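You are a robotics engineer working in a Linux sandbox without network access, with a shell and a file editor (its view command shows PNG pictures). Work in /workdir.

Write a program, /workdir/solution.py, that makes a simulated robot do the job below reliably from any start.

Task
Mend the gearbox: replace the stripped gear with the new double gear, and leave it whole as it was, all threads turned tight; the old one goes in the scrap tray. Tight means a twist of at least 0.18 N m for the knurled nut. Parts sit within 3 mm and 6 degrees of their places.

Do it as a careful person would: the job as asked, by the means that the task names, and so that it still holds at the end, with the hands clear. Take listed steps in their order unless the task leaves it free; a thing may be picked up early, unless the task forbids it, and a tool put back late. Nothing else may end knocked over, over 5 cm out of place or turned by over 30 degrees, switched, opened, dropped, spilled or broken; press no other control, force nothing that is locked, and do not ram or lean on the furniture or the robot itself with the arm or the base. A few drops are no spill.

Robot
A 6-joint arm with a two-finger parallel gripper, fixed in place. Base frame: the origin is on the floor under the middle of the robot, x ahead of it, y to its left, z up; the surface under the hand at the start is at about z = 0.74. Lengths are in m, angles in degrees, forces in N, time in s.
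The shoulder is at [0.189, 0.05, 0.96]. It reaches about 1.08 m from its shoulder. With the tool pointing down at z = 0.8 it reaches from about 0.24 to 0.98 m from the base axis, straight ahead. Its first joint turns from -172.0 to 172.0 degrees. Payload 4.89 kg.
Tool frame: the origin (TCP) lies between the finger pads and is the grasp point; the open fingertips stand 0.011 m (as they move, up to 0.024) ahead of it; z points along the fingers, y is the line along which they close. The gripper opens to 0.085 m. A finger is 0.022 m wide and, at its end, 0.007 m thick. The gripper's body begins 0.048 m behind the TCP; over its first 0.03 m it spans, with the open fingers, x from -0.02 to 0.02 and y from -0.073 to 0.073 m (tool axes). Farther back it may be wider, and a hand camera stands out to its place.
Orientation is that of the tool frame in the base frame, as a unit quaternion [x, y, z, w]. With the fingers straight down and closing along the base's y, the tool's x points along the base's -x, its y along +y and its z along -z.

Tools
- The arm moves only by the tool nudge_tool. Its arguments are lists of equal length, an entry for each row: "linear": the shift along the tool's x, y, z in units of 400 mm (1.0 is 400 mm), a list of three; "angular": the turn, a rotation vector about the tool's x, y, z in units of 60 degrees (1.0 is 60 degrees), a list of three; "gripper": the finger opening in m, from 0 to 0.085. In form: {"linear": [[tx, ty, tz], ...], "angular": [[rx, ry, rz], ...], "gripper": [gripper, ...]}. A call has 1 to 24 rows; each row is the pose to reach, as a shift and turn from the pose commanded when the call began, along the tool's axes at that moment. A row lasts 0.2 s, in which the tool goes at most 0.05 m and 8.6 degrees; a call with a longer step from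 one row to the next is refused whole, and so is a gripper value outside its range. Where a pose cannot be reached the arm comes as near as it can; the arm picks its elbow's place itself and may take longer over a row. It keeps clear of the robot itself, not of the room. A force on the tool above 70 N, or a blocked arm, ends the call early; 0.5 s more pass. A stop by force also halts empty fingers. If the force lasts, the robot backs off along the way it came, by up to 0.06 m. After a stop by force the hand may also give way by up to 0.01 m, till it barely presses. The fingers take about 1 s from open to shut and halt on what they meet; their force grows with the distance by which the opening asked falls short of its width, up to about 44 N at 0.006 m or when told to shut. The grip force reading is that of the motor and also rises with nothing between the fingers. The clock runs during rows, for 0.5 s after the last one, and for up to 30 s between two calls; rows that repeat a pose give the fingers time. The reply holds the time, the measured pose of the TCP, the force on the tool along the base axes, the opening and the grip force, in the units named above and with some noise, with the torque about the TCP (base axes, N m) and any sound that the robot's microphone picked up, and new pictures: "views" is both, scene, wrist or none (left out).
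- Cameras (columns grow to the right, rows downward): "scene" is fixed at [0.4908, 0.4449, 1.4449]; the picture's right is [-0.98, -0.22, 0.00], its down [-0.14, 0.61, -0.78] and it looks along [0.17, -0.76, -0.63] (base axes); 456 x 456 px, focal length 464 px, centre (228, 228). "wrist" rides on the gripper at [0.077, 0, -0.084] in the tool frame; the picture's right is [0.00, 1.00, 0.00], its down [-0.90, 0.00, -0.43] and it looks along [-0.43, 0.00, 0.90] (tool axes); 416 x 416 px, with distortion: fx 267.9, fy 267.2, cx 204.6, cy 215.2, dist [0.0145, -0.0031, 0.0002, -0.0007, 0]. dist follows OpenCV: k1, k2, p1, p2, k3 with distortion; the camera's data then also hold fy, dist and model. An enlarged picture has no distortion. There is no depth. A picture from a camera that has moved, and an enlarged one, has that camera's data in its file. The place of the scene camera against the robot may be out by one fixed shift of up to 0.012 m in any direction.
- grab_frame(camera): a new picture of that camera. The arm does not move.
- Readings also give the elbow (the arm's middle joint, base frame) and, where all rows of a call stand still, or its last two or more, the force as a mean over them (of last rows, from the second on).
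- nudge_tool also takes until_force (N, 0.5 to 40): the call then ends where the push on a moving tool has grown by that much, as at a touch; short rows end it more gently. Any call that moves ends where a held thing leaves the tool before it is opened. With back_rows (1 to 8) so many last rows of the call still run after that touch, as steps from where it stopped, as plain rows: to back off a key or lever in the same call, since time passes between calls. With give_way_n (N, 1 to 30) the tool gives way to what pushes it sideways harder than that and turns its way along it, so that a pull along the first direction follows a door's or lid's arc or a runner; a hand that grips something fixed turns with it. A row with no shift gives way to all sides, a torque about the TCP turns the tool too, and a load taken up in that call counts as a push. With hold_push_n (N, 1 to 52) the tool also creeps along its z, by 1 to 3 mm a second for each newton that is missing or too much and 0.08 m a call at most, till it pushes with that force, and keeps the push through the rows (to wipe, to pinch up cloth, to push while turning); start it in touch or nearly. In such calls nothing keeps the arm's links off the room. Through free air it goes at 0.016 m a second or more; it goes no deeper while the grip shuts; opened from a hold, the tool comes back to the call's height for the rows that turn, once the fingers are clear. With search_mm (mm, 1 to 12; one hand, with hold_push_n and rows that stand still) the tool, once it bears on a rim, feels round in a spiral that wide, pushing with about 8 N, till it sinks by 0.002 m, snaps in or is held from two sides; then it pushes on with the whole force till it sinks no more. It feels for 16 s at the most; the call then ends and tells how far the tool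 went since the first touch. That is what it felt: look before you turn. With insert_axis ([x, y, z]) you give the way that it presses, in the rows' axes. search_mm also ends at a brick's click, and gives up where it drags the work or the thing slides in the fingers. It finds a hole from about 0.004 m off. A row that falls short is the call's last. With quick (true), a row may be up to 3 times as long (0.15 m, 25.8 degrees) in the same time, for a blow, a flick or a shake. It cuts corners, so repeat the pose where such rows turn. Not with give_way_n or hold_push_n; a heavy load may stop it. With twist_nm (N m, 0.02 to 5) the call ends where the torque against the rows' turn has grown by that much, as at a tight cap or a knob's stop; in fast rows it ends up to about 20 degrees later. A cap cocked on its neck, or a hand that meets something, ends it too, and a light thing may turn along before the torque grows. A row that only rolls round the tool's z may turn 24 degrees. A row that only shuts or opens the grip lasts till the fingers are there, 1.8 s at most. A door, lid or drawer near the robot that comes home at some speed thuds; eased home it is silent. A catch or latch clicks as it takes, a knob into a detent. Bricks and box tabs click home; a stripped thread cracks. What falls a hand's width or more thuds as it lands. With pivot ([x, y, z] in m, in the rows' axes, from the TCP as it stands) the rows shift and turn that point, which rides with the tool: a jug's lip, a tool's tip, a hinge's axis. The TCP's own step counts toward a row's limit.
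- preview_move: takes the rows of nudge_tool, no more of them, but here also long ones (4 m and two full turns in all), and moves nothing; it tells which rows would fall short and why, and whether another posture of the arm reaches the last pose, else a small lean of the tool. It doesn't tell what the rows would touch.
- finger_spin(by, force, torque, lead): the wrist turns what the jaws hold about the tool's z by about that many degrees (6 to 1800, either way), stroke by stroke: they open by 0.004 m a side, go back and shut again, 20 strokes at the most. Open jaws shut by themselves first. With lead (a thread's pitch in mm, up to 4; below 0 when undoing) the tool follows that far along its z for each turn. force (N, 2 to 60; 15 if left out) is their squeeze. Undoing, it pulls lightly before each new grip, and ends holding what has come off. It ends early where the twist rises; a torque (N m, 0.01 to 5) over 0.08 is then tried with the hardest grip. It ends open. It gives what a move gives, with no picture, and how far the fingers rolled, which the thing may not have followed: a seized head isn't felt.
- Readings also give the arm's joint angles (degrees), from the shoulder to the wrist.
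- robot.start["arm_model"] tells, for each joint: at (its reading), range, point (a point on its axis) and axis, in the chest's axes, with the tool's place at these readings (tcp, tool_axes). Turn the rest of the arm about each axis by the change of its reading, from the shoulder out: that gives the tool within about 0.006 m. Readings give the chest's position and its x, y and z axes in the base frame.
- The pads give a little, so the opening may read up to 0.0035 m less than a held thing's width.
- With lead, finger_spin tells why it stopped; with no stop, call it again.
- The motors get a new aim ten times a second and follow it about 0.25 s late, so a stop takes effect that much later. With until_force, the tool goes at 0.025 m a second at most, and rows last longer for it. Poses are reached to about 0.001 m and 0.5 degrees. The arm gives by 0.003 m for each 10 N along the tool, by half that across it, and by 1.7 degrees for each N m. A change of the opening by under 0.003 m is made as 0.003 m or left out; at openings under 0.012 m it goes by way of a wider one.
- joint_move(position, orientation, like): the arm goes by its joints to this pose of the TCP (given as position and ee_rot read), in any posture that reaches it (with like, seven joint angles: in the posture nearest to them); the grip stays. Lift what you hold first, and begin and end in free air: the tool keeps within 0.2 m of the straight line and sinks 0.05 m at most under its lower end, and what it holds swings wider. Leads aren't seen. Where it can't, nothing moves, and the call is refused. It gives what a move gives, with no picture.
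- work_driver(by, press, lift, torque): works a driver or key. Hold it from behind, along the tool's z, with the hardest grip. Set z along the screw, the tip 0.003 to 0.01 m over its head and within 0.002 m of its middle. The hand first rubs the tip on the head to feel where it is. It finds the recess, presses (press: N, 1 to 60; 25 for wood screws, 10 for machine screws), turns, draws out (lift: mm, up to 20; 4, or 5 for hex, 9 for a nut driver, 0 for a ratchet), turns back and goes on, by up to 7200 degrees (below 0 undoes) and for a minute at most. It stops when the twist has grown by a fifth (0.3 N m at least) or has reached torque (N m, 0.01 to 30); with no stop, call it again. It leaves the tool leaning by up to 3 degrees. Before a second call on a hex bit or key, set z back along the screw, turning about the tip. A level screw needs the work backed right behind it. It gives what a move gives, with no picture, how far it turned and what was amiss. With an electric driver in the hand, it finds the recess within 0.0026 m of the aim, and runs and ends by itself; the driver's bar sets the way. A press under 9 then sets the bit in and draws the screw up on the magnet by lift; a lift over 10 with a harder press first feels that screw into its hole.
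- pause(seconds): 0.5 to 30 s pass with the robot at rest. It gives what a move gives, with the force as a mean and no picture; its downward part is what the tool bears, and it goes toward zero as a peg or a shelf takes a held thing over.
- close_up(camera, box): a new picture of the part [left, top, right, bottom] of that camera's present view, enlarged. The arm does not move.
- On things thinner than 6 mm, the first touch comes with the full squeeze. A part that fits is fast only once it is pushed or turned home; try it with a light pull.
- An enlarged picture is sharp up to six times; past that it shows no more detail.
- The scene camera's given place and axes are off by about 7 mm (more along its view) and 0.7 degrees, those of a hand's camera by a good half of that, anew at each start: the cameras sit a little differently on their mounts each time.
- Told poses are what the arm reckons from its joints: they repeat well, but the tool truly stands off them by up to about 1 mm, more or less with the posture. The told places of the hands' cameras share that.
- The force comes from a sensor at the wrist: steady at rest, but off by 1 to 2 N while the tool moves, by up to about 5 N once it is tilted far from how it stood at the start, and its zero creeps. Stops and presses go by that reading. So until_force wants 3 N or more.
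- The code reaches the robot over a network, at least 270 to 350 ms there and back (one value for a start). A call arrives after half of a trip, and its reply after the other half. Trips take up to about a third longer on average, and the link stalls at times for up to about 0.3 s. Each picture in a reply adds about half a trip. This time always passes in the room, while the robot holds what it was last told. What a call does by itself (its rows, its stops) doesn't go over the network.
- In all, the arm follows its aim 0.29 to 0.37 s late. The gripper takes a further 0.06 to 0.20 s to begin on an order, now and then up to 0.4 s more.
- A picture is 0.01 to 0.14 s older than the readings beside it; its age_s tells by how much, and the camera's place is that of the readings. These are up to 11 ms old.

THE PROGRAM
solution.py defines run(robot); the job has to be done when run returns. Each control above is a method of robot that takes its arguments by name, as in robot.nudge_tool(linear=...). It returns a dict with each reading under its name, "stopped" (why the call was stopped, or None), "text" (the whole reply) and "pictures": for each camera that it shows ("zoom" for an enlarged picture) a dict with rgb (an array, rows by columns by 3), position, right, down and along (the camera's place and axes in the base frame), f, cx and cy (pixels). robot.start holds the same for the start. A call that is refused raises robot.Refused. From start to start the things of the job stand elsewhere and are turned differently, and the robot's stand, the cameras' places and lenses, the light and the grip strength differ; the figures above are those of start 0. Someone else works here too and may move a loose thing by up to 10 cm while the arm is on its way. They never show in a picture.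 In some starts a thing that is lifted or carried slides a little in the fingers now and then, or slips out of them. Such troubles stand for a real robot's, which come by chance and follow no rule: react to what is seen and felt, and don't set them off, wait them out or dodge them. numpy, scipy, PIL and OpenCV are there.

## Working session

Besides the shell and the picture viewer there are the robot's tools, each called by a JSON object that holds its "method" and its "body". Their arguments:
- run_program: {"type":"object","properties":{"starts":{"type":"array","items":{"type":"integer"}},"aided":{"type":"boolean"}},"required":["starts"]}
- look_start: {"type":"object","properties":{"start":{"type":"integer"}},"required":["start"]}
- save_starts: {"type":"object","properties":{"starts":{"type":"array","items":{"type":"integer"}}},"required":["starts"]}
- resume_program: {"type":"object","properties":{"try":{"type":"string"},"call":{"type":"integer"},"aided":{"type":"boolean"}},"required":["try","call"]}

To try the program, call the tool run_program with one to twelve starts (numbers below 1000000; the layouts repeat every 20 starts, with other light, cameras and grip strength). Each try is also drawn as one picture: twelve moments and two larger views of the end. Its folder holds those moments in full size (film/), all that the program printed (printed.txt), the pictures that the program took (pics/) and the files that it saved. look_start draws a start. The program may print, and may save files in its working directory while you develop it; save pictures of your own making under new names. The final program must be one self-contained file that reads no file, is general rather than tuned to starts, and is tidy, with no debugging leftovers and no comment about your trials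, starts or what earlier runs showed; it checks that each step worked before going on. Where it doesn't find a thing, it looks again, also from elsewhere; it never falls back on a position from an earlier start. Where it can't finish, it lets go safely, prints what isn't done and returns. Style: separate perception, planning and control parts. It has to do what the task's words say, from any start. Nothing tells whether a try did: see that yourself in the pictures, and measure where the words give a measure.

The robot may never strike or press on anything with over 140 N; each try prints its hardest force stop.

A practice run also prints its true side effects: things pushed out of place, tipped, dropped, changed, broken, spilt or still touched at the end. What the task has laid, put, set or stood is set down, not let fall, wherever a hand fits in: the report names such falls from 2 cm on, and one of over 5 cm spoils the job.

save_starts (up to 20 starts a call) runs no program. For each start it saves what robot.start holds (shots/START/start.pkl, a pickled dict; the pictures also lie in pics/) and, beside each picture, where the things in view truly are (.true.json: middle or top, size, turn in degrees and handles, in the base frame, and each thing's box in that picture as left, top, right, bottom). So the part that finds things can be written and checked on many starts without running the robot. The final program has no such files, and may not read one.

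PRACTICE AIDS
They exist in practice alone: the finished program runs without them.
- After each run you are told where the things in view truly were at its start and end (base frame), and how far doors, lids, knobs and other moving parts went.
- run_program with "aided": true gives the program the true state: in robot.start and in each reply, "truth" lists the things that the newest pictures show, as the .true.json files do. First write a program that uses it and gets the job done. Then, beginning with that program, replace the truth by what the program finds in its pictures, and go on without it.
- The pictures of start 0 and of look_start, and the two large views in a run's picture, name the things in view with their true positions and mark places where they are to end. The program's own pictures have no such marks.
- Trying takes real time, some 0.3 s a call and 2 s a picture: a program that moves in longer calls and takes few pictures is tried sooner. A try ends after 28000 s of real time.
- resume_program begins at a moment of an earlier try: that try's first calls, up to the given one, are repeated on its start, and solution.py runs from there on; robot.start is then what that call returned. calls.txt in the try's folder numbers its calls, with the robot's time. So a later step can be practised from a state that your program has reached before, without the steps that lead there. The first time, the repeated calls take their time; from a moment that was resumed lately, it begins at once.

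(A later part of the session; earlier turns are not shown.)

```bash
cd /workdir && cat src/b_see.py
```

```text
# ======================================================================================
# Perception
# ======================================================================================

GOOD_FIT = 0.55         # share of a part's outline that has to agree with its pose


class Colour:
    """How a material looks: a range of hue, saturation and value, or any value below `gloom`; and a
    mix of red, green and blue that is higher on it than around it, or with `either_way` just different."""

    def __init__(self, mix, hue=(0, 360), saturation=(0, 1), value=(0.12, np.inf), gloom=0, either_way=False):
        self.mix, self.either_way = np.array(mix, np.float32), either_way
        self.hue, self.saturation, self.value, self.gloom = hue, saturation, value, gloom

    def mask(self, picture):
        h, s, v = np.moveaxis(picture.hsv, -1, 0)
        within = ((h - self.hue[0]) % 360 <= self.hue[1] - self.hue[0]) \
            & (s >= self.saturation[0]) & (s <= self.saturation[1]) & (v >= self.value[0]) & (v <= self.value[1])
        return (within | (v < self.gloom)) & picture.clear

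    def contrast(self, picture):
        return cv2.GaussianBlur(picture.rgb @ self.mix, (0, 0), 0.9)

    def strength(self, fall):
        """How much a fall of the contrast, going off the part, speaks for an edge."""
        return np.abs(fall) if self.either_way else fall


TEAL = Colour([-1, 0.5, 0.5], hue=(168, 209), saturation=(0.3, 1))
METAL = Colour([1, -0.3, -0.3], saturation=(0, 0.28), value=(0.3, np.inf))
GREEN = Colour([0, 1, -1], hue=(95, 162), saturation=(0.33, 1))
BLUE = Colour([0, -1, 1], hue=(208, 240), saturation=(0.42, 1))
ORANGE = Colour([1, 0, -1], hue=(11, 34), saturation=(0.42, 1))
BRASS = Colour([0.5, 0.5, -1], hue=(34, 65), saturation=(0.4, 1))
RED = Colour([1, -1, 0], hue=(-20, 11), saturation=(0.33, 1))
BLACK = Colour([0, -0.5, -0.5], saturation=(0, 0.33), value=(0, 0.53), gloom=0.2)
BRIGHT = Colour([0.33, 0.33, 0.33])
ANY_SHADE = Colour([0.33, 0.33, 0.33], either_way=True)
BOARD_RGB = np.array([62, 115, 134])        # the board under neutral light


def told_camera(shot):
    axes = np.column_stack([shot["right"], shot["down"], shot["along"]])
    return Pose(shot["position"], Rotation.from_matrix(axes))


class Picture:
    """A picture without distortion. `mount` corrects the camera's told pose and `gains` its colours;
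    `blockers` are convex point sets, such as the hand, behind which nothing is seen."""

    def __init__(self, shot, mount=Pose(), blockers=(), gains=1.0):
        self.rgb = (np.asarray(shot["rgb"], float) * gains).astype(np.float32)
        self.hsv = cv2.cvtColor(cv2.GaussianBlur(self.rgb, (0, 0), 0.7) / 255, cv2.COLOR_RGB2HSV)
        self.focal = shot["f"]
        self.centre = np.array([shot["cx"], shot["cy"]]) - 0.5
        self.told = told_camera(shot)
        self.camera = self.told * mount
        self.clear = ~self.draw(blockers, grow=2)

    def project(self, points, camera=None):
        camera = camera or self.camera
        local = (points - camera.p) @ camera.rot.as_matrix()
        return local[..., :2] / np.maximum(local[..., 2:], 5 * MM) * self.focal + self.centre

    def cast(self, z, pixels=None):
        """The points at height z that pixels show; all pixels if none are given."""
        if pixels is None:
            pixels = np.moveaxis(np.indices(self.clear.shape)[::-1], 0, -1)
        flat = (pixels - self.centre) / self.focal
        rays = np.concatenate([flat, np.ones_like(flat[..., :1])], axis=-1) @ self.camera.rot.as_matrix().T
        return self.camera.p + rays * (z - self.camera.p[2]) / np.minimum(rays[..., 2:], -1e-3)

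    def scale(self, point):
        """Pixels per metre at a point."""
        return self.focal / max(self.camera.inv().apply(point)[2], 0.02)

    def draw(self, solids, grow=0, fine=1):
        """The mask of convex point sets, `fine` times as large as the picture."""
        canvas = np.zeros(np.array(self.rgb.shape[:2]) * fine, np.uint8)
        for solid in solids:
            fill(canvas, (self.project(solid) + 0.5) * fine - 0.5)
        if grow:
            canvas = cv2.dilate(canvas, np.ones((2 * grow + 1,) * 2, np.uint8))
        return canvas > 0


def fill(canvas, pixels, value=1.0):
    """Paints the convex hull of pixel positions (column, row)."""
    hull = cv2.convexHull(np.rint(np.clip(pixels, -3e4, 3e4) * 8).astype(np.int32))
    return cv2.fillConvexPoly(canvas, hull, float(value), shift=3)


def patches(mask):
    """The pixel positions (column, row) of each connected patch of a mask, the largest first."""
    _, labels, stats, _ = cv2.connectedComponentsWithStats(mask.astype(np.uint8))
    largest = 1 + np.argsort(-stats[1:, cv2.CC_STAT_AREA])[:40]
    return [np.argwhere(labels == label)[:, ::-1] for label in largest]


def sample(image, pixels, order=1):
    """The image's values at pixel positions (column, row); 0 outside it."""
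    return map_coordinates(np.asarray(image, np.float32), [pixels[..., 1], pixels[..., 0]], order=order)


class Plan:
    """A grid on a horizontal plane, onto which pictures are laid out as seen from above."""

    def __init__(self, centre, half, z, cell):
        self.cell = cell
        steps = np.arange(-round(half / cell), round(half / cell) + 1) * cell
        x, y = np.meshgrid(centre[0] + steps, centre[1] + steps)
        self.points = np.stack([x, y, np.full_like(x, z)], axis=-1)

    def cells(self, points):
        """The (column, row) positions of points on the grid."""
        return (points[..., :2] - self.points[0, 0, :2]) / self.cell

    def read(self, image, points):
        """The values of an image on the grid at points; those of its border outside it."""
        cells = np.clip(np.rint(self.cells(points)).astype(int), 0, len(image) - 1)
        return image[cells[..., 1], cells[..., 0]]

    def lay(self, picture, mask):
        return sample(mask, picture.project(self.points))

    def stamp(self, outline, yaw, size):
        """A footprint, turned by yaw, as a square image of 2 * size + 1 cells."""
        corners = level([0, 0, 0], yaw).apply(stretch(outline, 0, 0))[:, :2] / self.cell + size
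        return fill(np.zeros((2 * size + 1,) * 2, np.float32), corners)


def total(image, stamp):
    """At each cell, the sum of the image under the stamp."""
    return cv2.filter2D(np.asarray(image, np.float32), -1, stamp, borderType=cv2.BORDER_CONSTANT)


def find_board(picture, z):
    """The pose of the teal project board (x along its length) or None, and whether all of it is seen."""
    plan = Plan([0.5, 0.0], 1.2, z, 4 * MM)
    teal = (plan.lay(picture, TEAL.mask(picture)) > 0.5).astype(np.uint8)
    found = patches(cv2.morphologyEx(teal, cv2.MORPH_OPEN, np.ones((5, 5), np.uint8)))
    if not found or len(found[0]) * plan.cell ** 2 < 0.15 * BOARD_SIZE.prod():
        return None, False
    points = plan.points[found[0][:, 1], found[0][:, 0], :2]
    centre, (length, width), angle = cv2.minAreaRect(points.astype(np.float32))
    whole = np.abs(np.sort([length, width])[::-1] - BOARD_SIZE).max() < 30 * MM
    return level([*centre, z], (angle + (90 if width > length else 0)) * DEG), whole


def board_mask(picture, board, margin=0.0):
    return beyond(board, BOARD_SIZE, picture.cast(board.p[2])) < -margin


def white_balance(picture, board):
    """Gains that give the board its neutral colour. Red, of which it has little, follows the others."""
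    gains = BOARD_RGB / np.median(picture.rgb[board_mask(picture, board) & TEAL.mask(picture)], axis=0)
    return np.array([gains.mean(), *gains[1:]])


def find_footprints(picture, shape, mask, z, centre, reach, least=0.55):
    """Rough level poses of a part that rests at height z near `centre`, best first: the places
    where its footprint is filled by the mask and the ring around it is not."""
    cell = np.clip(shape.radius / 25, 1 * MM, 2 * MM)
    plan = Plan(centre, reach + shape.radius + 10 * MM, z + shape.waist, cell)
    filled, seen = plan.lay(picture, mask), plan.lay(picture, picture.clear)
    size = round((shape.radius + 10 * MM) / cell)
    ring = cv2.getStructuringElement(cv2.MORPH_ELLIPSE, (2 * round(8 * MM / cell) + 1,) * 2)
    yaws = np.arange(0, 180, 4) * DEG if shape.oblong else [0.0]
    scores = []
    for yaw in yaws:
        inner = plan.stamp(shape.footprint, yaw, size)
        outer = cv2.dilate(inner, ring) - inner
        inside = total(filled, inner) / np.maximum(total(seen, inner), 0.7 * inner.sum())
        around = total(filled, outer) / np.maximum(total(seen, outer), 0.3 * outer.sum())
        scores.append(inside - around)
    best, best_yaw = np.max(scores, axis=0), np.argmax(scores, axis=0)
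    best[np.linalg.norm(plan.points[..., :2] - centre[:2], axis=-1) > reach] = -1
    found = []
    while best.max() > least and len(found) < 4:
        at = np.unravel_index(best.argmax(), best.shape)
        found.append(level([*plan.points[at][:2], z], yaws[best_yaw[at]]))
        best[np.linalg.norm(plan.points - plan.points[at], axis=-1) < shape.radius] = -1
    return found


def project_edges(picture, pose, edges):
    """Pixel positions of a part's edge points, and the unit normals there that point off the part."""
    points, outward = edges[:, :3], edges[:, 3:] * 0.1 * MM
    pixels = picture.project(pose.apply(points))
    along = picture.project(pose.apply(points + np.cross(UP, outward))) - pixels
    normals = along[:, ::-1] * [1, -1] / np.maximum(np.linalg.norm(along, axis=1, keepdims=True), 1e-9)
    side = np.sum((picture.project(pose.apply(points + outward)) - pixels) * normals, axis=1)
    return pixels, normals * np.where(side < 0, -1, 1)[:, None]


def visible_edges(picture, shape, pose, hidden_by=()):
    """The edge points that lie on the part's outline in the picture, and those of its holes' rims."""
    body = picture.draw([pose.apply(solid) for solid in shape.solids], fine=3)
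    clear = picture.clear & ~picture.draw(hidden_by, grow=1)
    clear[:3], clear[-3:], clear[:, :3], clear[:, -3:] = False, False, False, False
    pixels, normals = project_edges(picture, pose, shape.edges)
    outline = sample(clear, pixels, 0) > 0
    for distance in (1.0, 2.5):
        outline &= sample(body, (pixels + distance * normals) * 3 + 1, 0) == 0
    rims = sample(clear, picture.project(pose.apply(shape.rims[:, :3])), 0) > 0
    return shape.edges[outline], shape.rims[rims]


def find_edges(picture, colour, pixels, normals, reach):
    """Where the strongest edge of a colour lies along each normal, and how strong it is."""
    image = colour.contrast(picture)
    steps = np.arange(-np.ceil(reach) - 0.5, np.ceil(reach) + 0.6, 0.5)
    line = pixels[:, None] + steps[None, :, None] * normals[:, None]
    across = (normals[:, ::-1] * [1, -1])[:, None]
    profile = np.mean([sample(image, line + k * across) for k in (-1, 0, 1)], axis=0)
    fall = colour.strength(profile[:, :-2] - profile[:, 2:])
    peak = fall.argmax(axis=1).clip(1, fall.shape[1] - 2)
    a, b, c = (fall[np.arange(len(peak)), peak + k] for k in (-1, 0, 1))
    offset = steps[peak + 1] + 0.25 * np.clip((a - c) / np.minimum(a - 2 * b + c, -1e-6), -2, 2)
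    return pixels + offset[:, None] * normals, b


class Matches:
    """Edge points of a part, each paired with the nearest edge of the right kind in a picture."""

    def __init__(self, picture, shape, colour, pose, reach, hidden_by=(), holes=True):
        outline, rims = visible_edges(picture, shape, pose, hidden_by)
        self.picture, self.scale, self.expected = picture, picture.scale(pose.p), len(outline)
        rows = [np.zeros((0, 8))]
        for edges, look, on_outline in ((outline, colour, 1), (rims, BRIGHT, 0)):
            if len(edges) and (on_outline or holes):
                pixels, normals = project_edges(picture, pose, edges)
                found, fall = find_edges(picture, look, pixels, normals, max(reach * self.scale, 1.5))
                strong = fall > max(2.5, 0.2 * np.percentile(fall, 75))
                rows.append(np.column_stack([edges[:, :3], found, normals,
                                             np.full(len(edges), on_outline)])[strong])
        rows = np.vstack(rows)
        self.points, self.found, self.normals = rows[:, :3], rows[:, 3:5], rows[:, 5:7]
        self.on_outline = rows[:, 7] > 0

    def errors(self, pose, swell=0.0, camera=None):
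        """Distances from the part's edges to those found; glare makes an outline `swell`."""
        pixels = self.picture.project(pose.apply(self.points), camera)
        return np.sum((self.found - pixels) * self.normals, axis=1) / self.scale - swell * self.on_outline

    def residuals(self, pose, swell, camera=None, slack=0.15 * MM):
        """Weighted errors that pay little heed to stray edges."""
        errors = self.errors(pose, swell, camera) / slack
        weight = np.sqrt(60 / max(len(errors), 60)) * slack / (0.15 * MM)
        return weight * np.sign(errors) * np.sqrt(np.log1p(errors ** 2))

    def agreement(self, pose, swell, camera=None):
        """The share of the expected outline that is there."""
        close = np.abs(self.errors(pose, swell, camera)) < max(0.35 * MM, 0.8 / self.scale)
        return np.sum(close & self.on_outline) / max(self.expected, 20)


def align(picture, shape, colour, guess, reach, hidden_by=()):
    """The shift across the picture and the turn that lay the part's outline best on the edges."""
    image = colour.contrast(picture)
    slope_v, slope_u = np.gradient(image)
    scale = picture.scale(guess.p)
    steps = np.arange(-reach, reach + 1e-9, max(0.4 * MM, 1 / scale)) * scale
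    shifts = np.array(list(itertools.product(steps, steps)))
    turns = {0: [0.0], np.pi: np.arange(-4, 4.1, 0.8) * DEG}.get(
        shape.period, np.linspace(-0.5, 0.5, 8, endpoint=False) * shape.period)
    best = (-np.inf, guess)
    for turn in turns:
        pose = guess.turned(turn)
        outline = visible_edges(picture, shape, pose, hidden_by)[0]
        if len(outline) < 10:
            continue
        pixels, normals = project_edges(picture, pose, outline[::max(1, len(outline) // 150)])
        at = pixels[None] + shifts[:, None]
        fall = -sample(slope_u, at, 0) * normals[:, 0] - sample(slope_v, at, 0) * normals[:, 1]
        scores = np.tanh(colour.strength(fall) / 8).mean(axis=1)
        if scores.max() > best[0]:
            steer = np.column_stack([picture.project(pose.p + axis * MM) - picture.project(pose.p)
                                     for axis in np.eye(3)[:2]]) / MM
            best = (scores.max(), pose.shifted([*np.linalg.solve(steer, shifts[scores.argmax()]), 0]))
    return best[1]


def fit(picture, shape, colour, guess, reach, height_play=0.0, hinge=(0, 0, 0), hidden_by=(), holes=True):
    """The pose of a part from its edges, and the share of its outline that agrees with that pose.
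    Its height is that of the guess, give or take the play; it may tilt a little about the hinge's direction."""
    start = align(picture, shape, colour, guess, reach, hidden_by)
    spin = start.rot.apply(UP) * bool(shape.period)

    def unpack(y):
        turn = y[3] * 3 * DEG * np.array(hinge) + y[4] * 5 * DEG * spin
        return start.varied([y[0] * reach, y[1] * reach, y[2] * height_play, *turn]), y[5] * 0.15 * MM

    x = np.zeros(6)
    for search in np.array([1.5, 1.0, 0.6, 0.6]) * MM:
        matches = Matches(picture, shape, colour, unpack(x)[0], search, hidden_by, holes)
        x = least_squares(lambda y: np.append(matches.residuals(*unpack(y), slack=search / 3), y), x).x
    return unpack(x)[0], matches.agreement(*unpack(x))


def tooth_phase(picture, colour, top, teeth=SMALL_TEETH):
    """The direction of one tooth of a small gear, from the pattern of its top face."""
    angle = np.arange(240) * 2 * np.pi / 240
    ring = np.array([[top + radius * heading(a) for a in angle] for radius in np.arange(8.5, 11, 0.5) * MM])
    pixels = picture.project(ring)
    values, seen = sample(colour.contrast(picture), pixels), sample(picture.clear, pixels, 0)
    values = (values - np.sum(values * seen) / max(seen.sum(), 1)) * seen
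    return np.angle(np.sum(values * np.exp(1j * teeth * angle))) / teeth


def measure_flat(picture, shape, colour, near):
    """The pose of a part that rests level near a point, or None. Its x runs towards the big hole
    of the bridge, and along both a big and a small tooth of a double gear."""
    for guess in find_footprints(picture, shape, colour.mask(picture), near[2], near, 25 * MM):
        if shape is BRIDGE_SHAPE:
            hole, metal = stretch(circle(5 * MM, OUTPUT_SEAT[0]), shape.height, shape.height), METAL.mask(picture)
            guess = min((guess, guess.turned(np.pi)), key=lambda g: metal[picture.draw([g.apply(hole)])].sum())
        pose, agreement = fit(picture, shape, colour, guess, 4 * MM)
        if agreement > GOOD_FIT:
            if shape is DOUBLE_SHAPE:
                small = tooth_phase(picture, BRIGHT, pose.apply([0, 0, shape.height]))
                pose = min((pose.turned(k * BIG_PITCH) for k in range(BIG_TEETH // 2)),
                           key=lambda p: abs(wrap(p.yaw - small, SMALL_PITCH)))
            return pose
    return None


def measure_held(picture, shape, colour, guess, hinge):
    """The pose of a part in fingers that close along `hinge`, or None. A height about as expected is kept."""
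    pose, agreement = fit(picture, shape, colour, guess, 5 * MM, 3 * MM, hinge)
    if abs(pose.p[2] - guess.p[2]) < 1.7 * MM:
        pose, agreement = fit(picture, shape, colour, pose.at_height(guess.p[2]), 2 * MM, hinge=hinge)
    return pose if agreement > GOOD_FIT else None


def gearbox_works(frame):
    return [frame.apply(solid) for solid in GEARBOX_WORKS]


def find_gearbox(picture, board):
    """The pose of the gearbox's plate, x along it either way, in a picture of the board; or None."""
    mask = board_mask(picture, board) & picture.clear & ~TEAL.mask(picture) & ~RED.mask(picture)
    for guess in find_footprints(picture, PLATE_SHAPE, mask, board.p[2] + PLATE_ABOVE_BOARD, board.p, 0.3, 0.35):
        pose, agreement = fit(picture, PLATE_SHAPE, METAL, guess, 10 * MM, 3 * MM, hidden_by=gearbox_works(guess))
        if agreement > GOOD_FIT:
            return pose.at_height(guess.p[2])
    return None


def face_output_gear(picture, frame):
    """The frame with its x towards the blue gear, or None if that is not plain to see."""
    blue = BLUE.mask(picture)
    frames = [frame, frame.turned(np.pi)]
    shares = [blue[picture.draw([OUTPUT_SHAPE.surroundings(f * Pose(OUTPUT_SEAT), 0)])].mean() for f in frames]
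    return frames[np.argmax(shares)] if max(shares) > 0.05 + 2 * min(shares) else None


def find_tray(picture, board, last=None):
    """The pose of the scrap tray or None; it is sought first where it was last."""
    if last is not None:
        pose, agreement = fit(picture, TRAY_SHAPE, RED, last, 12 * MM)
        if agreement > 0.8:
            return pose
    for guess in find_footprints(picture, TRAY_SHAPE, RED.mask(picture), board.p[2], board.p, 0.42, 0.45):
        pose, agreement = fit(picture, TRAY_SHAPE, RED, guess, 12 * MM)
        return pose if agreement > GOOD_FIT else guess
    return None


def find_fixtures(picture, board, things):
    """Prisms round whatever stands on the board besides the known things."""
    known = picture.draw([solid for _, solid in things], grow=4)
    strange = board_mask(picture, board, 8 * MM) & picture.clear & ~TEAL.mask(picture) & ~known
    z = board.p[2]
    return [stretch(picture.cast(z + FIXTURE_HEIGHT / 2, cv2.convexHull(patch.astype(np.int32))[:, 0])[:, :2],
                    z, z + FIXTURE_HEIGHT) for patch in patches(strange) if len(patch) >= 3]


def calibrate(pictures, frame):
    """The hand camera's true place on its mount, and the gearbox's pose, from pictures of the
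    plate taken with the hand turned different ways. Also gives the worst picture's agreement."""
    plays = np.array([8 * MM] * 3 + [1 * DEG] * 3 + [20 * MM] * 2 + [0.01 * MM] + [0.3 * DEG] * 2
                     + [5 * DEG] + [0.3 * MM] * len(pictures))
    starts = [align(picture, PLATE_SHAPE, METAL, frame, 20 * MM, gearbox_works(frame)) for picture in pictures]
    matches = [Matches(picture, PLATE_SHAPE, METAL, start, 4 * MM, gearbox_works(start))
               for picture, start in zip(pictures, starts)]

    def unpack(y):
        return Pose().varied(y[:6] * plays[:6]), frame.varied(y[6:12] * plays[6:12]), (y * plays)[12:]

    def residuals(y, slack):
        mount, pose, swells = unpack(y)
        return np.concatenate([y] + [m.residuals(pose, swell, m.picture.told * mount, slack)
                                     for m, swell in zip(matches, swells)])

    x = np.zeros(len(plays))
    for search in np.array([12, 4, 2, 1, 1]) * MM:
        x = least_squares(residuals, x, args=(search / 4,)).x
        mount, pose, swells = unpack(x)
        for picture in pictures:
            picture.camera = picture.told * mount
        matches = [Matches(picture, PLATE_SHAPE, METAL, pose, min(search, 3 * MM), gearbox_works(pose))
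                   for picture in pictures]
    return mount, level(pose.p, pose.yaw), min(m.agreement(pose, s) for m, s in zip(matches, swells))



def evidence(picture, colour, board, things, z):
    """For each pixel, whether a part of a colour, at about height z, is there (1) or is not (-1).
    It is 0 where one of the known things, given as (colour, solid), looks alike or may hide it."""
    alike = ~board_mask(picture, board, 3 * MM) & (colour is METAL)
    for look, solid in sorted(things, key=lambda thing: thing[1][:, 2].max()):
        alike[picture.draw([solid], grow=2 * (look is colour))] = look is colour
    hidden = picture.draw([solid for _, solid in things if solid[:, 2].max() > z]) | ~picture.clear
    seen = colour.mask(picture)
    return (seen & ~alike).astype(np.float32) - (~seen & ~hidden)


def shows(picture, signs, shape, pose):
    """Whether the evidence in a picture leaves a part at its pose."""
    return signs[picture.draw([pose.apply(solid) for solid in shape.bulk])].sum() >= 0


def find_blobs(picture, signs, shape, z):
    """The middles of the patches of evidence that might be a part, as pixel positions."""
    area = shape.area * picture.scale(picture.cast(z, picture.centre)) ** 2
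    return [patch.mean(axis=0) for patch in patches(signs > 0) if 0.12 < len(patch) / area < 3]


def climb(merit, x, steps):
    """The local maximum of a function by steps along each axis, which halve when none gains."""
    best = merit(x)
    for _ in range(5):
        gained = True
        while gained:
            gained = False
            for step in (*np.diag(steps)[steps > 0], *-np.diag(steps)[steps > 0]):
                value = merit(x + step)
                if value > best:
                    best, x, gained = value, x + step, True
        steps = steps / 2
    return best, x


def locate(pictures, shape, colour, board, things, near):
    """The pose of a part that may lie any way up near a point, from its silhouettes; or None."""
    floor, across = board.p[2], np.arange(-30, 31, 3) * MM
    grid = np.array(list(itertools.product(near[0] + across, near[1] + across, floor + np.arange(-6, 88, 3) * MM)))
    votes = [sample(cv2.GaussianBlur(evidence(picture, colour, board, things, floor).clip(0), (0, 0),
                                     10 * MM * picture.scale(near)), picture.project(grid)) for picture in pictures]
    middle = grid[(np.sum(votes, axis=0) - np.max(votes, axis=0)).argmax()]
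    views = [(picture, evidence(picture, colour, board, things, middle[2])) for picture in pictures]
    areas = [shape.area * picture.scale(middle) ** 2 * len(views) for picture in pictures]

    def posed(x):
        return Pose(x[:3], Rotation.from_euler("ZYX", x[3:])) * Pose([0, 0, -shape.waist])

    def covered(pose, grow=0):
        solids = [pose.apply(solid) for solid in shape.bulk]
        return [signs[picture.draw(solids, grow=round(grow * picture.scale(middle)))] for picture, signs in views]

    def merit(x):
        pose = posed(x)
        gap = (pose.apply(shape.corners)[:, 2].min() - floor) / MM
        sunk = max(-gap - 0.7, 0) * (beyond(board, BOARD_SIZE, pose.p) < 0)
        unlikely = 0.05 * sunk + 0.012 * np.clip(gap - 0.7, 0, 3) + 0.01 * pose.tilt / np.pi
        return sum(signs.sum() / area for signs, area in zip(covered(pose), areas)) - unlikely

    if shape.oblong:
        turns = itertools.product(range(0, 180, 6), (-20, 0, 20), (-45, 0, 45))
    else:
        turns = itertools.product(range(0, 360, 45), (25, 55, 90, 125, 155), [0])
    starts = sorted((np.append(middle, np.array(turn) * DEG) for turn in turns), key=merit)[-6:]
    starts += [np.array([*middle[:2], floor + shape.waist, starts[-1][3], 0, 0]),
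               np.array([*middle[:2], floor + shape.height - shape.waist, starts[-1][3], np.pi, 0])]
    steps = np.array([3 * MM] * 3 + [12 * DEG] * 2 + [12 * DEG * shape.oblong])
    pose = posed(max((climb(merit, start, steps) for start in starts), key=lambda peak: peak[0])[1])
    inside, around = np.concatenate(covered(pose)), np.concatenate(covered(pose, 5 * MM))
    witnesses = sum(signs.sum() > 0.25 * area / len(views) for signs, area in zip(covered(pose), areas))
    if witnesses < 2 or inside.sum() < 0.6 * np.abs(inside).sum() or around.sum() > inside.sum():
        return None
    if shape.oblong and pose.tilt > np.pi / 2:
        pose = pose * Pose([0, 0, shape.height], TOOL_DOWN)
    return pose
```

```bash
cd /workdir && cat src/c_plan.py
```

```text
# ======================================================================================
# Planning
# ======================================================================================

TABLE_Z = 0.74
HOVER = 60 * MM                 # how far short of a grasp the hand stops to look
JAW_ROOM = 16 * MM              # how much wider than a part the fingers open
LEANS = (-40 * DEG, 60 * DEG)   # how far the hand can lean near the board: camera down, camera up


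class Grip:
    """A place to close the fingers on a part: across `width`, between two heights on its axis,
    with the fingertips at height `tips`. On a hub they must not go lower, for the wheel is there.
    The hand can be turned about the axis in steps of `period`."""

    def __init__(self, width, low, high, tips, period=30 * DEG, hub=False):
        self.width, self.low, self.high, self.tips = np.array([width, low, high, tips]) * MM
        self.period, self.hub = period, hub

    def contact(self, tool):
        """The length of the line of contact with the pads, for a tool pose in the part's frame."""
        line = tool.inv().apply(np.outer(np.linspace(self.low, self.high, 21), UP))
        on_pad = (np.abs(line[:, 0]) < 10.5 * MM) & (line[:, 2] < fingertip(self.width) - 0.5 * MM)
        return on_pad.mean() * (self.high - self.low)


class Part:
    """A loose part: how it looks, how it is gripped, where it belongs, and where it is.
    It is fitted with the first of its grips."""

    def __init__(self, name, shape, colour, grips, seat, pin_top):
        self.name, self.shape, self.colour, self.grips = name, shape, colour, grips
        self.seat = seat                    # its place in the gearbox
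        self.entry = pin_top - seat[2]      # how far above its seat it meets its pin
        self.seated = True
        self.pose = None                    # where it rests, if that is known
        self.last_place = None              # where it was, if not
        self.tumbled = False                # it may lie any way up
        self.shunned = []                   # hand yaws at which the fingers met something

    def rest(self, pose, seated=False):
        self.pose, self.seated, self.tumbled, self.shunned = pose, seated, False, []

    def lose(self, place, tumbled):
        self.pose, self.seated, self.last_place = None, False, place
        self.tumbled |= tumbled


class Hold:
    """A part in the hand: by which grip, and its pose in the tool frame."""

    def __init__(self, part, grip, pose):
        self.part, self.grip, self.pose = part, grip, pose

    @property
    def square(self):
        """Whether the part can be fitted like this, by an upright hand."""
        return self.grip is self.part.grips[0] and (hand_pose([0, 0, 0], 0) * self.pose).tilt < 3.5 * DEG

    def corners(self, tool):
        return (tool * self.pose).apply(self.part.shape.corners)


def make_parts():
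    """The two nuts, the bridge, the output gear, the stripped gear and the new gear."""
    wheel = Grip(55.5, 0, 8, 1.3)
    nuts = [Part("knurled nut", NUT_SHAPE, BLACK, [Grip(26, 4, 14, 3)], seat, STUD_TOP) for seat in NUT_SEATS]
    bridge = Part("bearing bridge", BRIDGE_SHAPE, METAL, [Grip(28, 0, 8, 1.3, np.pi)], BRIDGE_SEAT, STUD_TOP)
    output = Part("output gear", OUTPUT_SHAPE, BLUE, [Grip(14, 8, 26, 11, hub=True), wheel], OUTPUT_SEAT, AXLE_TOP)
    old, new = (Part(name, DOUBLE_SHAPE, colour, [Grip(23, 8, 20, 9.7, SMALL_PITCH, hub=True), wheel],
                     DOUBLE_SEAT, AXLE_TOP) for name, colour in (("stripped gear", ORANGE), ("new double gear", GREEN)))
    new.seated = False
    return nuts, bridge, output, old, new


class Bench:
    """What is known about the things on the table."""

    def __init__(self):
        self.board_z = TABLE_Z + BOARD_THICKNESS
        self.board = self.frame = self.tray = None
        self.plan = self.bare = None        # a grid over the board, and where it is bare
        self.fixtures = []
        self.nuts, self.bridge, self.output, self.old, self.new = make_parts()
        self.parts = [*self.nuts, self.bridge, self.output, self.old, self.new]

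    @property
    def plate_z(self):
        return self.board_z + PLATE_ABOVE_BOARD

    @property
    def safe_z(self):
        """The height above which nothing on the board is in the way."""
        return self.plate_z + GEARBOX_TOP + 8 * MM

    def seat(self, part):
        return self.frame * Pose(part.seat)

    def place_board(self, board):
        self.board = board.at_height(self.board_z)
        self.plan = Plan(board.p, 0.42, self.board_z, 1.5 * MM)

    def place_gearbox(self, frame):
        self.frame = frame
        for part in self.parts:
            if part.seated:
                part.pose = self.seat(part)

    def things(self, skip=None):
        """What stands on the board, as (colour, convex point set)."""
        things = [(METAL, solid) for solid in self.fixtures]
        groups = [(self.frame, BLACK, [GEARBOX_BASE]), (self.frame, METAL, GEARBOX_METAL),
                  (self.frame, BRASS, [MOTOR_PINION]), (self.tray, RED, TRAY_SOLIDS)]
        groups += [(part.pose, part.colour, part.shape.bulk) for part in self.parts if part is not skip]
        return things + [(colour, pose.apply(solid)) for pose, colour, solids in groups
                         if pose is not None for solid in solids]

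    def at_gearbox(self, part):
        """Whether a part is in the gearbox, lies on it or leans on it."""
        corners = part.pose.apply(part.shape.corners)
        return beyond(self.frame, PLATE_SIZE, corners).min() < 3 * MM and corners[:, 2].max() > self.plate_z - 8 * MM

    def in_tray(self, part):
        return self.tray is not None and beyond(self.tray, TRAY_SIZE, part.pose.p) < -8 * MM \
            and part.pose.apply(part.shape.corners)[:, 2].min() < self.board_z + 12 * MM

    def on_stud(self, part):
        return part in self.nuts and part.pose.tilt < 12 * DEG and any(
            apart(part.pose.p, self.seat(nut).p) < 4 * MM for nut in self.nuts) \
            and 25 * MM < part.pose.p[2] - self.plate_z < STUD_TOP + 2 * MM

    def floor(self, part):
        """The height at which a part would lie flat, where it is."""
        return self.board_z + TRAY_FLOOR * self.in_tray(part)

    def lies_flat(self, part):
        return part.pose.tilt < 9 * DEG and abs(part.pose.p[2] - self.floor(part)) < 2.5 * MM

    def settle(self, part, pose):
        """Takes a roughly measured pose; a part that is about level, or about on its seat, is so."""
        part.pose, part.tumbled = level(pose.p, pose.yaw) if pose.tilt < 7 * DEG else pose, True
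        if self.lies_flat(part):
            part.pose = level([*pose.p[:2], self.floor(part)], pose.yaw)
        elif part not in self.nuts and pose.tilt < 6 * DEG and np.linalg.norm(pose.p - self.seat(part).p) < 2 * MM:
            part.rest(self.seat(part), seated=True)

    def likely_places(self, picture, pixels, last):
        """The points that pixels show on the gearbox, on the board or just off it, nearest to `last` first."""
        points = []
        for pixel in pixels:
            high = picture.cast(self.plate_z + 15 * MM, pixel)
            on_gearbox = beyond(self.frame, PLATE_SIZE, high) < 0
            points.append(high if on_gearbox else picture.cast(self.board_z + 10 * MM, pixel))
        return sorted((point for point in points if beyond(self.board, BOARD_SIZE, point) < 40 * MM),
                      key=lambda point: apart(point, self.frame.p if last is None else last))


class Relief:
    """The height of whatever stands on the table. What is beside the board is not known, and
    is taken to rise with the distance from it."""

    MARGINS = np.array([8, 5, 3, 1.5]) * MM

    def __init__(self, bench, skip=None):
        self.plan = plan = bench.plan
        off = beyond(bench.board, BOARD_SIZE + 12 * MM, plan.points)
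        ground = np.where(off < 0, 0, 1.4 * np.maximum(off - 30 * MM, 0) - BOARD_THICKNESS) + bench.board_z
        tops = np.zeros(ground.shape, np.float32)
        for solid in sorted((solid for _, solid in bench.things(skip)), key=lambda solid: solid[:, 2].max()):
            fill(tops, plan.cells(solid), solid[:, 2].max())
        if skip is not None and skip.seated:    # its own pin is inside it
            fill(tops, plan.cells(skip.pose.apply(stretch(circle(5 * MM), 0, 0))), skip.pose.p[2])
        self.heights = np.maximum(ground, tops).astype(np.float32)
        self.grown = [cv2.dilate(self.heights, cv2.getStructuringElement(
            cv2.MORPH_ELLIPSE, (2 * round(margin / plan.cell) + 1,) * 2)) for margin in self.MARGINS]

    def room(self, points):
        """How much room the points have to their sides, up to the widest margin; 0 for none."""
        return next((margin for margin, heights in zip(self.MARGINS, self.grown)
                     if np.all(points[:, 2] > self.plan.read(heights, points))), 0.0)


class Reach:
    """Which poses the arm can take in its present posture, from the robot's arm model."""

    MARGIN = 13 * DEG
    LOWEST_WRIST = TABLE_Z + 0.15       # keeps the wrist's housings above everything on the board

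    def __init__(self, start):
        model = start["arm_model"]
        chest = Pose(start["chest position"], Rotation.from_matrix(np.transpose(start["chest axes"])))
        used = [i for i, (low, high) in enumerate(model["range"]) if high > low]
        self.rest = np.array(model["at"])[used] * DEG
        self.limits = np.array(model["range"])[used] * DEG + [self.MARGIN, -self.MARGIN]
        self.points = chest.apply(np.array(model["point"])[used])
        self.axes = chest.rot.apply(np.array(model["axis"])[used])
        self.tool = chest * Pose(model["tcp"], Rotation.from_matrix(np.transpose(model["tool_axes"])))
        self.base = self.points[0]

    def forward(self, joints):
        """The tool's pose, its Jacobian and a point on each joint's axis."""
        link, columns = Pose(), []
        for point, axis, turn in zip(self.points, self.axes, joints - self.rest):
            columns.append((link.apply(point), link.rot.apply(axis)))
            rot = Rotation.from_rotvec(axis * turn)
            link = link * Pose(point - rot.apply(point), rot)
        tool = link * self.tool
        jacobian = np.array([[*np.cross(axis, tool.p - point), *axis] for point, axis in columns]).T
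        return tool, jacobian, np.array([point for point, _ in columns])

    def inward(self, point):
        """The direction from a point towards the robot."""
        return np.arctan2(self.base[1] - point[1], self.base[0] - point[0])

    def twist(self, tool):
        """How far the hand is rolled from having its camera towards the robot."""
        return wrap(tool.yaw - self.inward(tool.p))

    def allows(self, tool):
        joints = self.rest.copy()
        joints[0] += wrap(self.inward(tool.p) - self.inward(self.tool.p))
        joints[-1] -= self.twist(tool) - self.twist(self.tool)
        for _ in range(25):
            joints = np.clip(joints, *self.limits.T)
            pose, jacobian, points = self.forward(joints)
            error = pose.change_to(tool)
            if np.linalg.norm(error) < 0.5 * MM:
                return points[-3:-1, 2].min() > self.LOWEST_WRIST
            joints += np.clip(jacobian.T @ np.linalg.solve(jacobian @ jacobian.T + 1e-4 * np.eye(6), error),
                              -0.4, 0.4)
        return False

    def first(self, candidates):
        return next((tool for tool in candidates if self.allows(tool)), None)

    def span(self, z):
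        """How far from the first joint's axis an upright hand can be at a height."""
        return next(radius for radius in np.arange(1.2, 0, -0.01)
                    if self.allows(hand_pose([self.base[0] + radius, self.base[1], z], np.pi)))


class Planner:
    """Chooses the hand's poses: to look, to grip, to set down, to fit, and on the way there."""

    def __init__(self, bench, reach, camera):
        self.bench, self.reach, self.camera = bench, reach, camera
        housing = camera.apply(stretch(rectangle(54 * MM, 54 * MM), -30 * MM, 5 * MM))
        wrist = stretch(circle(47 * MM, corners=8), -0.3, -0.1)

        def hand(*openings):
            return spread([solid for opening in openings for solid in hand_solids(opening)] + [housing, wrist], 4 * MM)

        self.span = reach.span(bench.safe_z + 50 * MM) - 10 * MM
        self.open_hand = hand(FULL_OPENING)
        self.hands = {grip: hand(grip.width, grip.width + JAW_ROOM) for part in bench.parts for grip in part.grips}

    @property
    def working_yaw(self):
        """The hand's yaw at the gearbox: fingers closing across it, the wrist near mid range."""
        return self.easier(self.bench.frame, 0.0)

    def easier(self, pose, turn):
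        """Of the two hand yaws in line with a pose's own plus `turn`, the one that twists the wrist less."""
        return min((pose.yaw + turn, pose.yaw + turn + np.pi),
                   key=lambda yaw: abs(self.reach.twist(hand_pose(pose.p, yaw))))

    def route(self, start, target, hold):
        """Waypoints over everything on the board; the last is the target, or above it if it is low.
        A slanting hand goes upright on the way."""
        poses = [start, target]
        if max(slant(start), slant(target)) > 30 * DEG:
            poses[1:1] = [hand_pose(pose.p, pose.yaw) for pose in poses]
        hang = [pose.p[2] - hold.corners(pose)[:, 2].min() for pose in poses if hold]
        least_z = self.bench.safe_z + max([fingertip(0.0) + 3 * MM] + hang)
        if start.is_near(target.at_height(start.p[2]), 6 * MM, 10 * DEG):
            return [target.at_height(max(target.p[2], min(start.p[2], least_z)))]
        return [self.within_reach(pose.at_height(max(pose.p[2], least_z))) for pose in poses]

    def within_reach(self, pose):
        """The pose, drawn in towards the robot as far as needed."""
        inward = heading(self.reach.inward(pose.p))
        return self.reach.first(pose.shifted(inward * d) for d in np.arange(0, 0.16, 0.01)) or pose

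    # ---- views

    def view(self, target, yaw, height, back, side=0.0, lean=0.0):
        """The tool pose that puts the camera `height` above a point, `back` from it along its own yaw."""
        place = target + UP * height + back * heading(yaw) + side * heading(yaw + np.pi / 2)
        return hand_pose(place, yaw, lean) * Pose(-self.camera.p)

    def overview(self, target, yaw, height):
        """A reachable pose from which the camera sees far around a point, or None."""
        return self.reach.first(self.view(target, yaw, rise, rise * np.tan(lean + 11 * DEG), lean=lean)
                                for rise in height * np.array([1, 0.85, 0.7]) for lean in np.arange(0, 41, 8) * DEG)

    def board_views(self):
        """Views of the board: the whole of it first, then each end from nearer by, then from higher up."""
        board = self.bench.board
        yaw = self.easier(board, np.pi / 2)
        for along, turn, height in ((0, 0, 0.47), (0.18, 25, 0.36), (-0.18, -25, 0.36), (0, 30, 0.55)):
            pose = self.overview(board.apply([along, 0, 0]), yaw + turn * DEG, height)
            if pose is not None:
                yield pose

    def gearbox_view(self):
        return self.reach.first(self.view(self.bench.frame.p, self.working_yaw, 0.175, 0.07, side)
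                                for side in (0, 0.04, -0.04, 0.08, -0.08))

    def calibration_views(self):
        """Views of the plate that differ in yaw, in height and in sideways place."""
        centre, yaw = self.bench.frame.p, self.working_yaw
        way = -np.sign(self.reach.twist(hand_pose(centre, yaw))) or 1.0
        views = [(2, 0.25, 0.045, 0.0), (1, 0.35, 0.05, 0.0), (1, 0.18, 0.03, 0.0),
                 (0, 0.25, 0.045, 0.085), (0, 0.25, 0.045, -0.085)]
        poses = [self.view(centre, yaw + way * quarters * np.pi / 2, height, back, side)
                 for quarters, height, back, side in views]
        return [pose for pose in poses if self.reach.allows(pose)]

    def inspection_views(self, point):
        """Up to four slanting views of a point, from as different sides as the arm can manage."""
        relief, views = Relief(self.bench), []
        height = max(self.bench.safe_z + 0.12 - point[2], 0.19)
        for twist in np.arange(-135, 136, 22.5) * DEG:
            poses = (self.view(point, self.reach.inward(point) + twist, height, height * np.tan(lean + 36 * DEG),
                               lean=lean) for lean in np.array([0, 8, 16]) * DEG)
            views.append(self.reach.first(pose for pose in poses if relief.room(pose.apply(self.open_hand)) > 5 * MM))
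        views = [view for view in views if view is not None]
        return [views[i] for i in np.unique(np.rint(np.linspace(0, len(views) - 1, 4)).astype(int))] if views else []

    # ---- gripping

    def grasp(self, part, present):
        """The best tool pose and hold to pick a part up with, or None. The hand is square to the part
        if it can be; else the part is held so that it can be set down as nearly upright as possible."""
        relief, best = Relief(self.bench, part), (np.inf, None)
        for cost, grip, yaw, pitch in sorted(self.grasp_turns(part, present), key=lambda option: option[0]):
            if cost >= best[0]:
                break
            if not self.reach.allows(part.pose * backed_off(hand_pose([0, 0, 0], yaw, pitch), HOVER)):
                continue
            for extra, on_part in self.grasp_places(grip, yaw, pitch):
                if cost + extra >= best[0]:
                    break
                tool = part.pose * on_part
                room = min(relief.room(pose.apply(self.hands[grip])) for pose in (tool, backed_off(tool, 25 * MM)))
                total_cost = cost + extra + (Relief.MARGINS[0] - room) / MM
                if room and total_cost < best[0]:
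                    if not (self.reach.allows(tool) and self.reach.allows(tool.raised(25 * MM))):
                        break
                    best = total_cost, (tool, Hold(part, grip, on_part.inv()))
        return best[1]

    def grasp_turns(self, part, present):
        """The ways to turn the hand against a part, as (cost, grip, yaw, pitch) in the part's frame."""
        for grip in part.grips:
            for yaw, pitch in itertools.product(np.arange(0, 2 * np.pi - 1e-6, grip.period),
                                                np.arange(-180, 180, 4) * DEG):
                tool = part.pose * hand_pose([0, 0, 0], yaw, pitch)
                askew = np.arcsin(abs(tool.rot.apply([0, 1, 0])[2]))
                if slant(tool) > LEANS[1] + 1e-3 or askew > 40 * DEG:
                    continue
                cost = 4 * (bool(pitch) or grip is not part.grips[0]) + 2 * (grip is not part.grips[0])
                cost += 15 * abs(pitch - np.clip(pitch, *LEANS)) + 2 * abs(pitch) + 2 * slant(tool) + 3 * askew
                cost += 0.3 * abs(self.reach.twist(tool)) + 0.5 * abs(wrap(tool.yaw - present.yaw))
                cost += 5 * sum(abs(wrap(tool.yaw - other, np.pi)) < 25 * DEG for other in part.shunned)
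                if part.shape.oblong:
                    cost += abs(self.reach.twist(self.bench.seat(part) * hand_pose([0, 0, 0], yaw)))
                yield cost, grip, yaw, pitch

    def grasp_places(self, grip, yaw, pitch):
        """The ways to lay the pads on a grip, as (cost, tool pose in the part's frame), cheapest first."""
        middle, places = (grip.low + grip.high) / 2, []
        for aside, back in itertools.product(np.arange(-9, 10, 3) * MM, np.arange(-3, 9.1, 1.5) * MM):
            tool = hand_pose(UP * middle, yaw, pitch) * Pose([aside, 0, middle - grip.tips - back - fingertip(grip.width)])
            contact = grip.contact(tool)
            if contact < 3.5 * MM or (grip.hub and tool.apply(self.hands[grip])[:, 2].min() < grip.tips - 0.6 * MM):
                continue
            places.append((0.5 * max(8 - contact / MM, 0) + 0.1 * (abs(aside) + abs(back)) / MM, tool))
        return sorted(places, key=lambda place: place[0])

    # ---- setting down

    def parking(self, hold, present):
        """The tool pose that sets the held part on bare board near its seat, as upright as the hand
        can turn it, where an upright hand can reach it; or None."""
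        bench, plan, hand = self.bench, self.bench.plan, self.hands[hold.grip]
        relief = Relief(bench, hold.part)
        bare = bench.bare & (np.abs(relief.heights - bench.board_z) < 1 * MM)
        spare = cv2.distanceTransform(bare.astype(np.uint8), cv2.DIST_L2, 3) * plan.cell
        near = np.linalg.norm((plan.points - self.reach.base)[..., :2], axis=-1) < self.span
        places = plan.points[::6, ::6][(near & (spare > 15 * MM))[::6, ::6]]
        body = hold.pose.apply(spread(hold.part.shape.bulk, 6 * MM))
        leans = np.arange(LEANS[0], LEANS[1] + 1e-3, 1 * DEG)
        ideal = 0.0 if hold.square else min(leans, key=lambda lean: (hand_pose([0, 0, 0], 0, lean) * hold.pose).tilt)
        options = []
        for yaw, lean in itertools.product(self.working_yaw + np.arange(0, 360, 30) * DEG,
                                           {ideal, 0.9 * ideal, 0.75 * ideal}):
            tool = hand_pose([0, 0, 0], yaw, lean)
            points = tool.apply(np.vstack([body, hand]))
            low = points[points[:, 2] < points[:, 2].min() + 20 * MM]
            margins = plan.read(spare, places[:, None] + low).min(axis=1)
            costs = 10 * np.linalg.norm(places - bench.seat(hold.part).p, axis=1) + 40 * np.maximum(28 * MM - margins, 0)
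            found = 0
            for i in np.argsort(costs)[margins[np.argsort(costs)] > 5 * MM]:
                there = tool.shifted(places[i] + UP * (0.1 * MM - low[:, 2].min()))
                if relief.room(there.apply(hand)) > 5 * MM:
                    turning = 0.3 * abs(self.reach.twist(there)) + 0.2 * abs(wrap(yaw - present.yaw))
                    options.append((costs[i] + turning + 20 * (there * hold.pose).tilt, there))
                    found += 1
                    if found == 3:
                        break
        return self.reach.first(tool for _, tool in sorted(options, key=lambda option: option[0]))

    def tray_place(self, hold):
        """The tool pose that sets the held part in the middle of the tray, or None."""
        relief = Relief(self.bench, hold.part)
        tools = [hand_pose(self.bench.tray.p + UP * TRAY_FLOOR, self.working_yaw + turn * DEG) * Pose(-hold.pose.p)
                 for turn in (0, 45, -45, 90, -90, 135, -135)]
        return self.reach.first(sorted(tools, key=lambda tool: -relief.room(tool.apply(self.hands[hold.grip]))))

    def seating(self, hold, mate_phase):
        """The upright tool pose at which the held part is on its seat. A gear is turned to mesh
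        with the small gear beside it, which has a tooth towards `mate_phase`."""
        frame, yaw = self.bench.frame, self.working_yaw
        now = (hand_pose([0, 0, 0], yaw) * hold.pose).yaw
        if hold.part.shape.oblong:
            yaw += wrap(frame.yaw - now)
        elif mate_phase is not None:
            ahead = (mate_phase - frame.yaw) * SMALL_TEETH
            yaw += wrap(frame.yaw + np.pi + (np.pi - ahead) / BIG_TEETH - now, BIG_PITCH)
        return hand_pose(self.bench.seat(hold.part).p, yaw) * Pose(-hold.pose.p)
```

```bash
cd /workdir && cat src/d_control.py
```

```text
# ======================================================================================
# Control
# ======================================================================================

class Dropped(Setback):
    """The held part has left the fingers."""


class Arm:
    """Moves the tool to poses in the base frame, keeping track of the pose last commanded."""

    def __init__(self, robot, reach):
        self.robot, self.reach = robot, reach
        self.read(robot.start)
        self.resync()
        self.grip = min(self.opening, FULL_OPENING)
        self.held_width = None

    def read(self, reply):
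        self.pose = Pose(reply["position"], Rotation.from_quat(reply["ee_rot"]))
        self.opening = reply["opening"]
        self.stopped = reply["stopped"] or ""

    def resync(self):
        self.aim, self.readings = self.pose, 1

    def send(self, poses, **options):
        """One call of rows. After a free move, the measured pose refines the commanded one."""
        steps = [self.aim.inv() * pose for pose in poses]
        self.read(self.robot.nudge_tool(
            linear=[(step.p / 0.4).tolist() for step in steps],
            angular=[(step.rot.as_rotvec() / (60 * DEG)).tolist() for step in steps],
            gripper=[float(self.grip)] * len(steps), **options))
        self.aim = poses[-1]
        short = not self.pose.is_near(self.aim, 4 * MM, 2.5 * DEG)
        if self.stopped or short or set(options) - {"until_force"}:
            self.resync()
        else:
            self.readings += 1
            self.aim = self.aim.varied(self.aim.change_to(self.pose) / min(self.readings, 5))
        if self.held_width and (self.opening < self.held_width - 4.5 * MM or "left the tool" in self.stopped):
            self.held_width = None
            raise Dropped("the part has left the fingers")
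        return not self.stopped and not short

    def line(self, target, step, **options):
        """Goes straight to a pose in rows of at most `step`; tells whether it got there."""
        start, change = self.aim, self.aim.change_to(target)
        count = int(np.ceil(max(np.linalg.norm(change[:3]) / step, np.linalg.norm(change[3:]) / (8 * DEG), 1)))
        poses = [start.varied(change * (row + 1) / count) for row in range(count)]
        if "until_force" not in options:
            poses.append(target)
        return all(self.send(poses[row:row + 24], **options) for row in range(0, len(poses), 24))

    def move(self, target):
        """A move through free air, turning the way that the wrist's range allows."""
        twists = self.reach.twist(self.aim), self.reach.twist(target)
        legs = [target]
        if abs(twists[1] - twists[0]) > 150 * DEG:
            half = Pose((self.aim.p + target.p) / 2, target.rot)
            legs.insert(0, half.turned(np.mean(twists) - self.reach.twist(half)))
        step = 20 * MM if self.held_width else 40 * MM
        for leg in legs:
            if not self.line(leg, step) and (self.stopped or not self.line(leg, step / 2)):
                raise Setback(f"the arm did not get where it was sent ({self.stopped or 'out of reach'})")

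    def feel(self, target, step=2 * MM, force=4.0, **options):
        """Goes slowly towards a pose; tells whether it met something on the way."""
        return not self.line(target, step, until_force=force, **options)

    def search(self):
        """Presses lightly and feels round for the hole."""
        self.send([self.aim] * 3, hold_push_n=8, search_mm=4)

    def twirl(self, axis, angle, push=True):
        """Turns the hand about an upright axis, pressing down lightly if asked."""
        count = int(np.ceil(abs(angle) / (8 * DEG)))
        poses = [level(axis, angle * (row + 1) / count) * Pose(-axis) * self.aim for row in range(count)]
        self.send(poses, **({"hold_push_n": 3, "give_way_n": 3} if push else {}))

    def set_fingers(self, opening):
        self.held_width = None
        if abs(opening - self.opening) > 1.5 * MM or opening != self.grip:
            self.grip = opening
            self.send([self.aim] * 3)

    def close_on(self, width):
        """Shuts the fingers; tells whether they hold something about that wide."""
        self.set_fingers(0.0)
        if -3.5 * MM < self.opening - width < 2.5 * MM:
            self.held_width = width
        return self.held_width is not None

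    def spin(self, turns, torque, width):
        """Turns a nut stroke by stroke, following its thread; gives the turns made."""
        reply = self.robot.finger_spin(by=360 * turns, force=30, torque=torque,
                                       lead=float(np.copysign(THREAD_PITCH_MM, turns)))
        self.read(reply)
        self.resync()
        holding = abs(self.opening - width) < 3 * MM
        self.held_width, self.grip = (width, 0.0) if holding else (None, min(self.opening, FULL_OPENING))
        return abs(reply["fingers rolled"]) / 360


class Eyes:
    """Takes pictures with the hand camera and the scene camera."""

    def __init__(self, robot, arm):
        self.robot, self.arm = robot, arm
        self.lens = robot.start["pictures"]["wrist"]
        self.camera = arm.pose.inv() * told_camera(self.lens)       # in the tool frame
        self.mount, self.gains = Pose(), np.ones(3)

    def scene(self):
        size = self.robot.start["pictures"]["scene"]["rgb"].shape[0]
        return Picture(self.robot.close_up(camera="scene", box=[0, 0, size, size])["pictures"]["zoom"])

    def look(self, points=None):
        """A picture from the hand camera, enlarged on the points if there are any."""
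        size = self.lens["rgb"].shape[0]
        left, top, side = 0, 0, size
        if points is not None:
            local = (self.arm.pose * self.camera * self.mount).inv().apply(points)
            pixels = local[:, :2] / np.maximum(local[:, 2:], 0.02) * self.lens["f"]
            pixels = np.clip(pixels + [self.lens["cx"], self.lens["cy"]], 0, size)
            side = int(np.clip(np.ptp(pixels, axis=0).max(), size / 5, size))
            corner = (pixels.min(axis=0) + pixels.max(axis=0) - side) / 2
            left, top = (int(c) for c in np.clip(corner, 0, size - side))
        shot = self.robot.close_up(camera="wrist", box=[left, top, left + side, top + side])
        hand = [self.arm.pose.apply(solid) for solid in hand_solids(self.arm.opening)]
        return Picture(shot["pictures"]["zoom"], self.mount, hand, self.gains)
```

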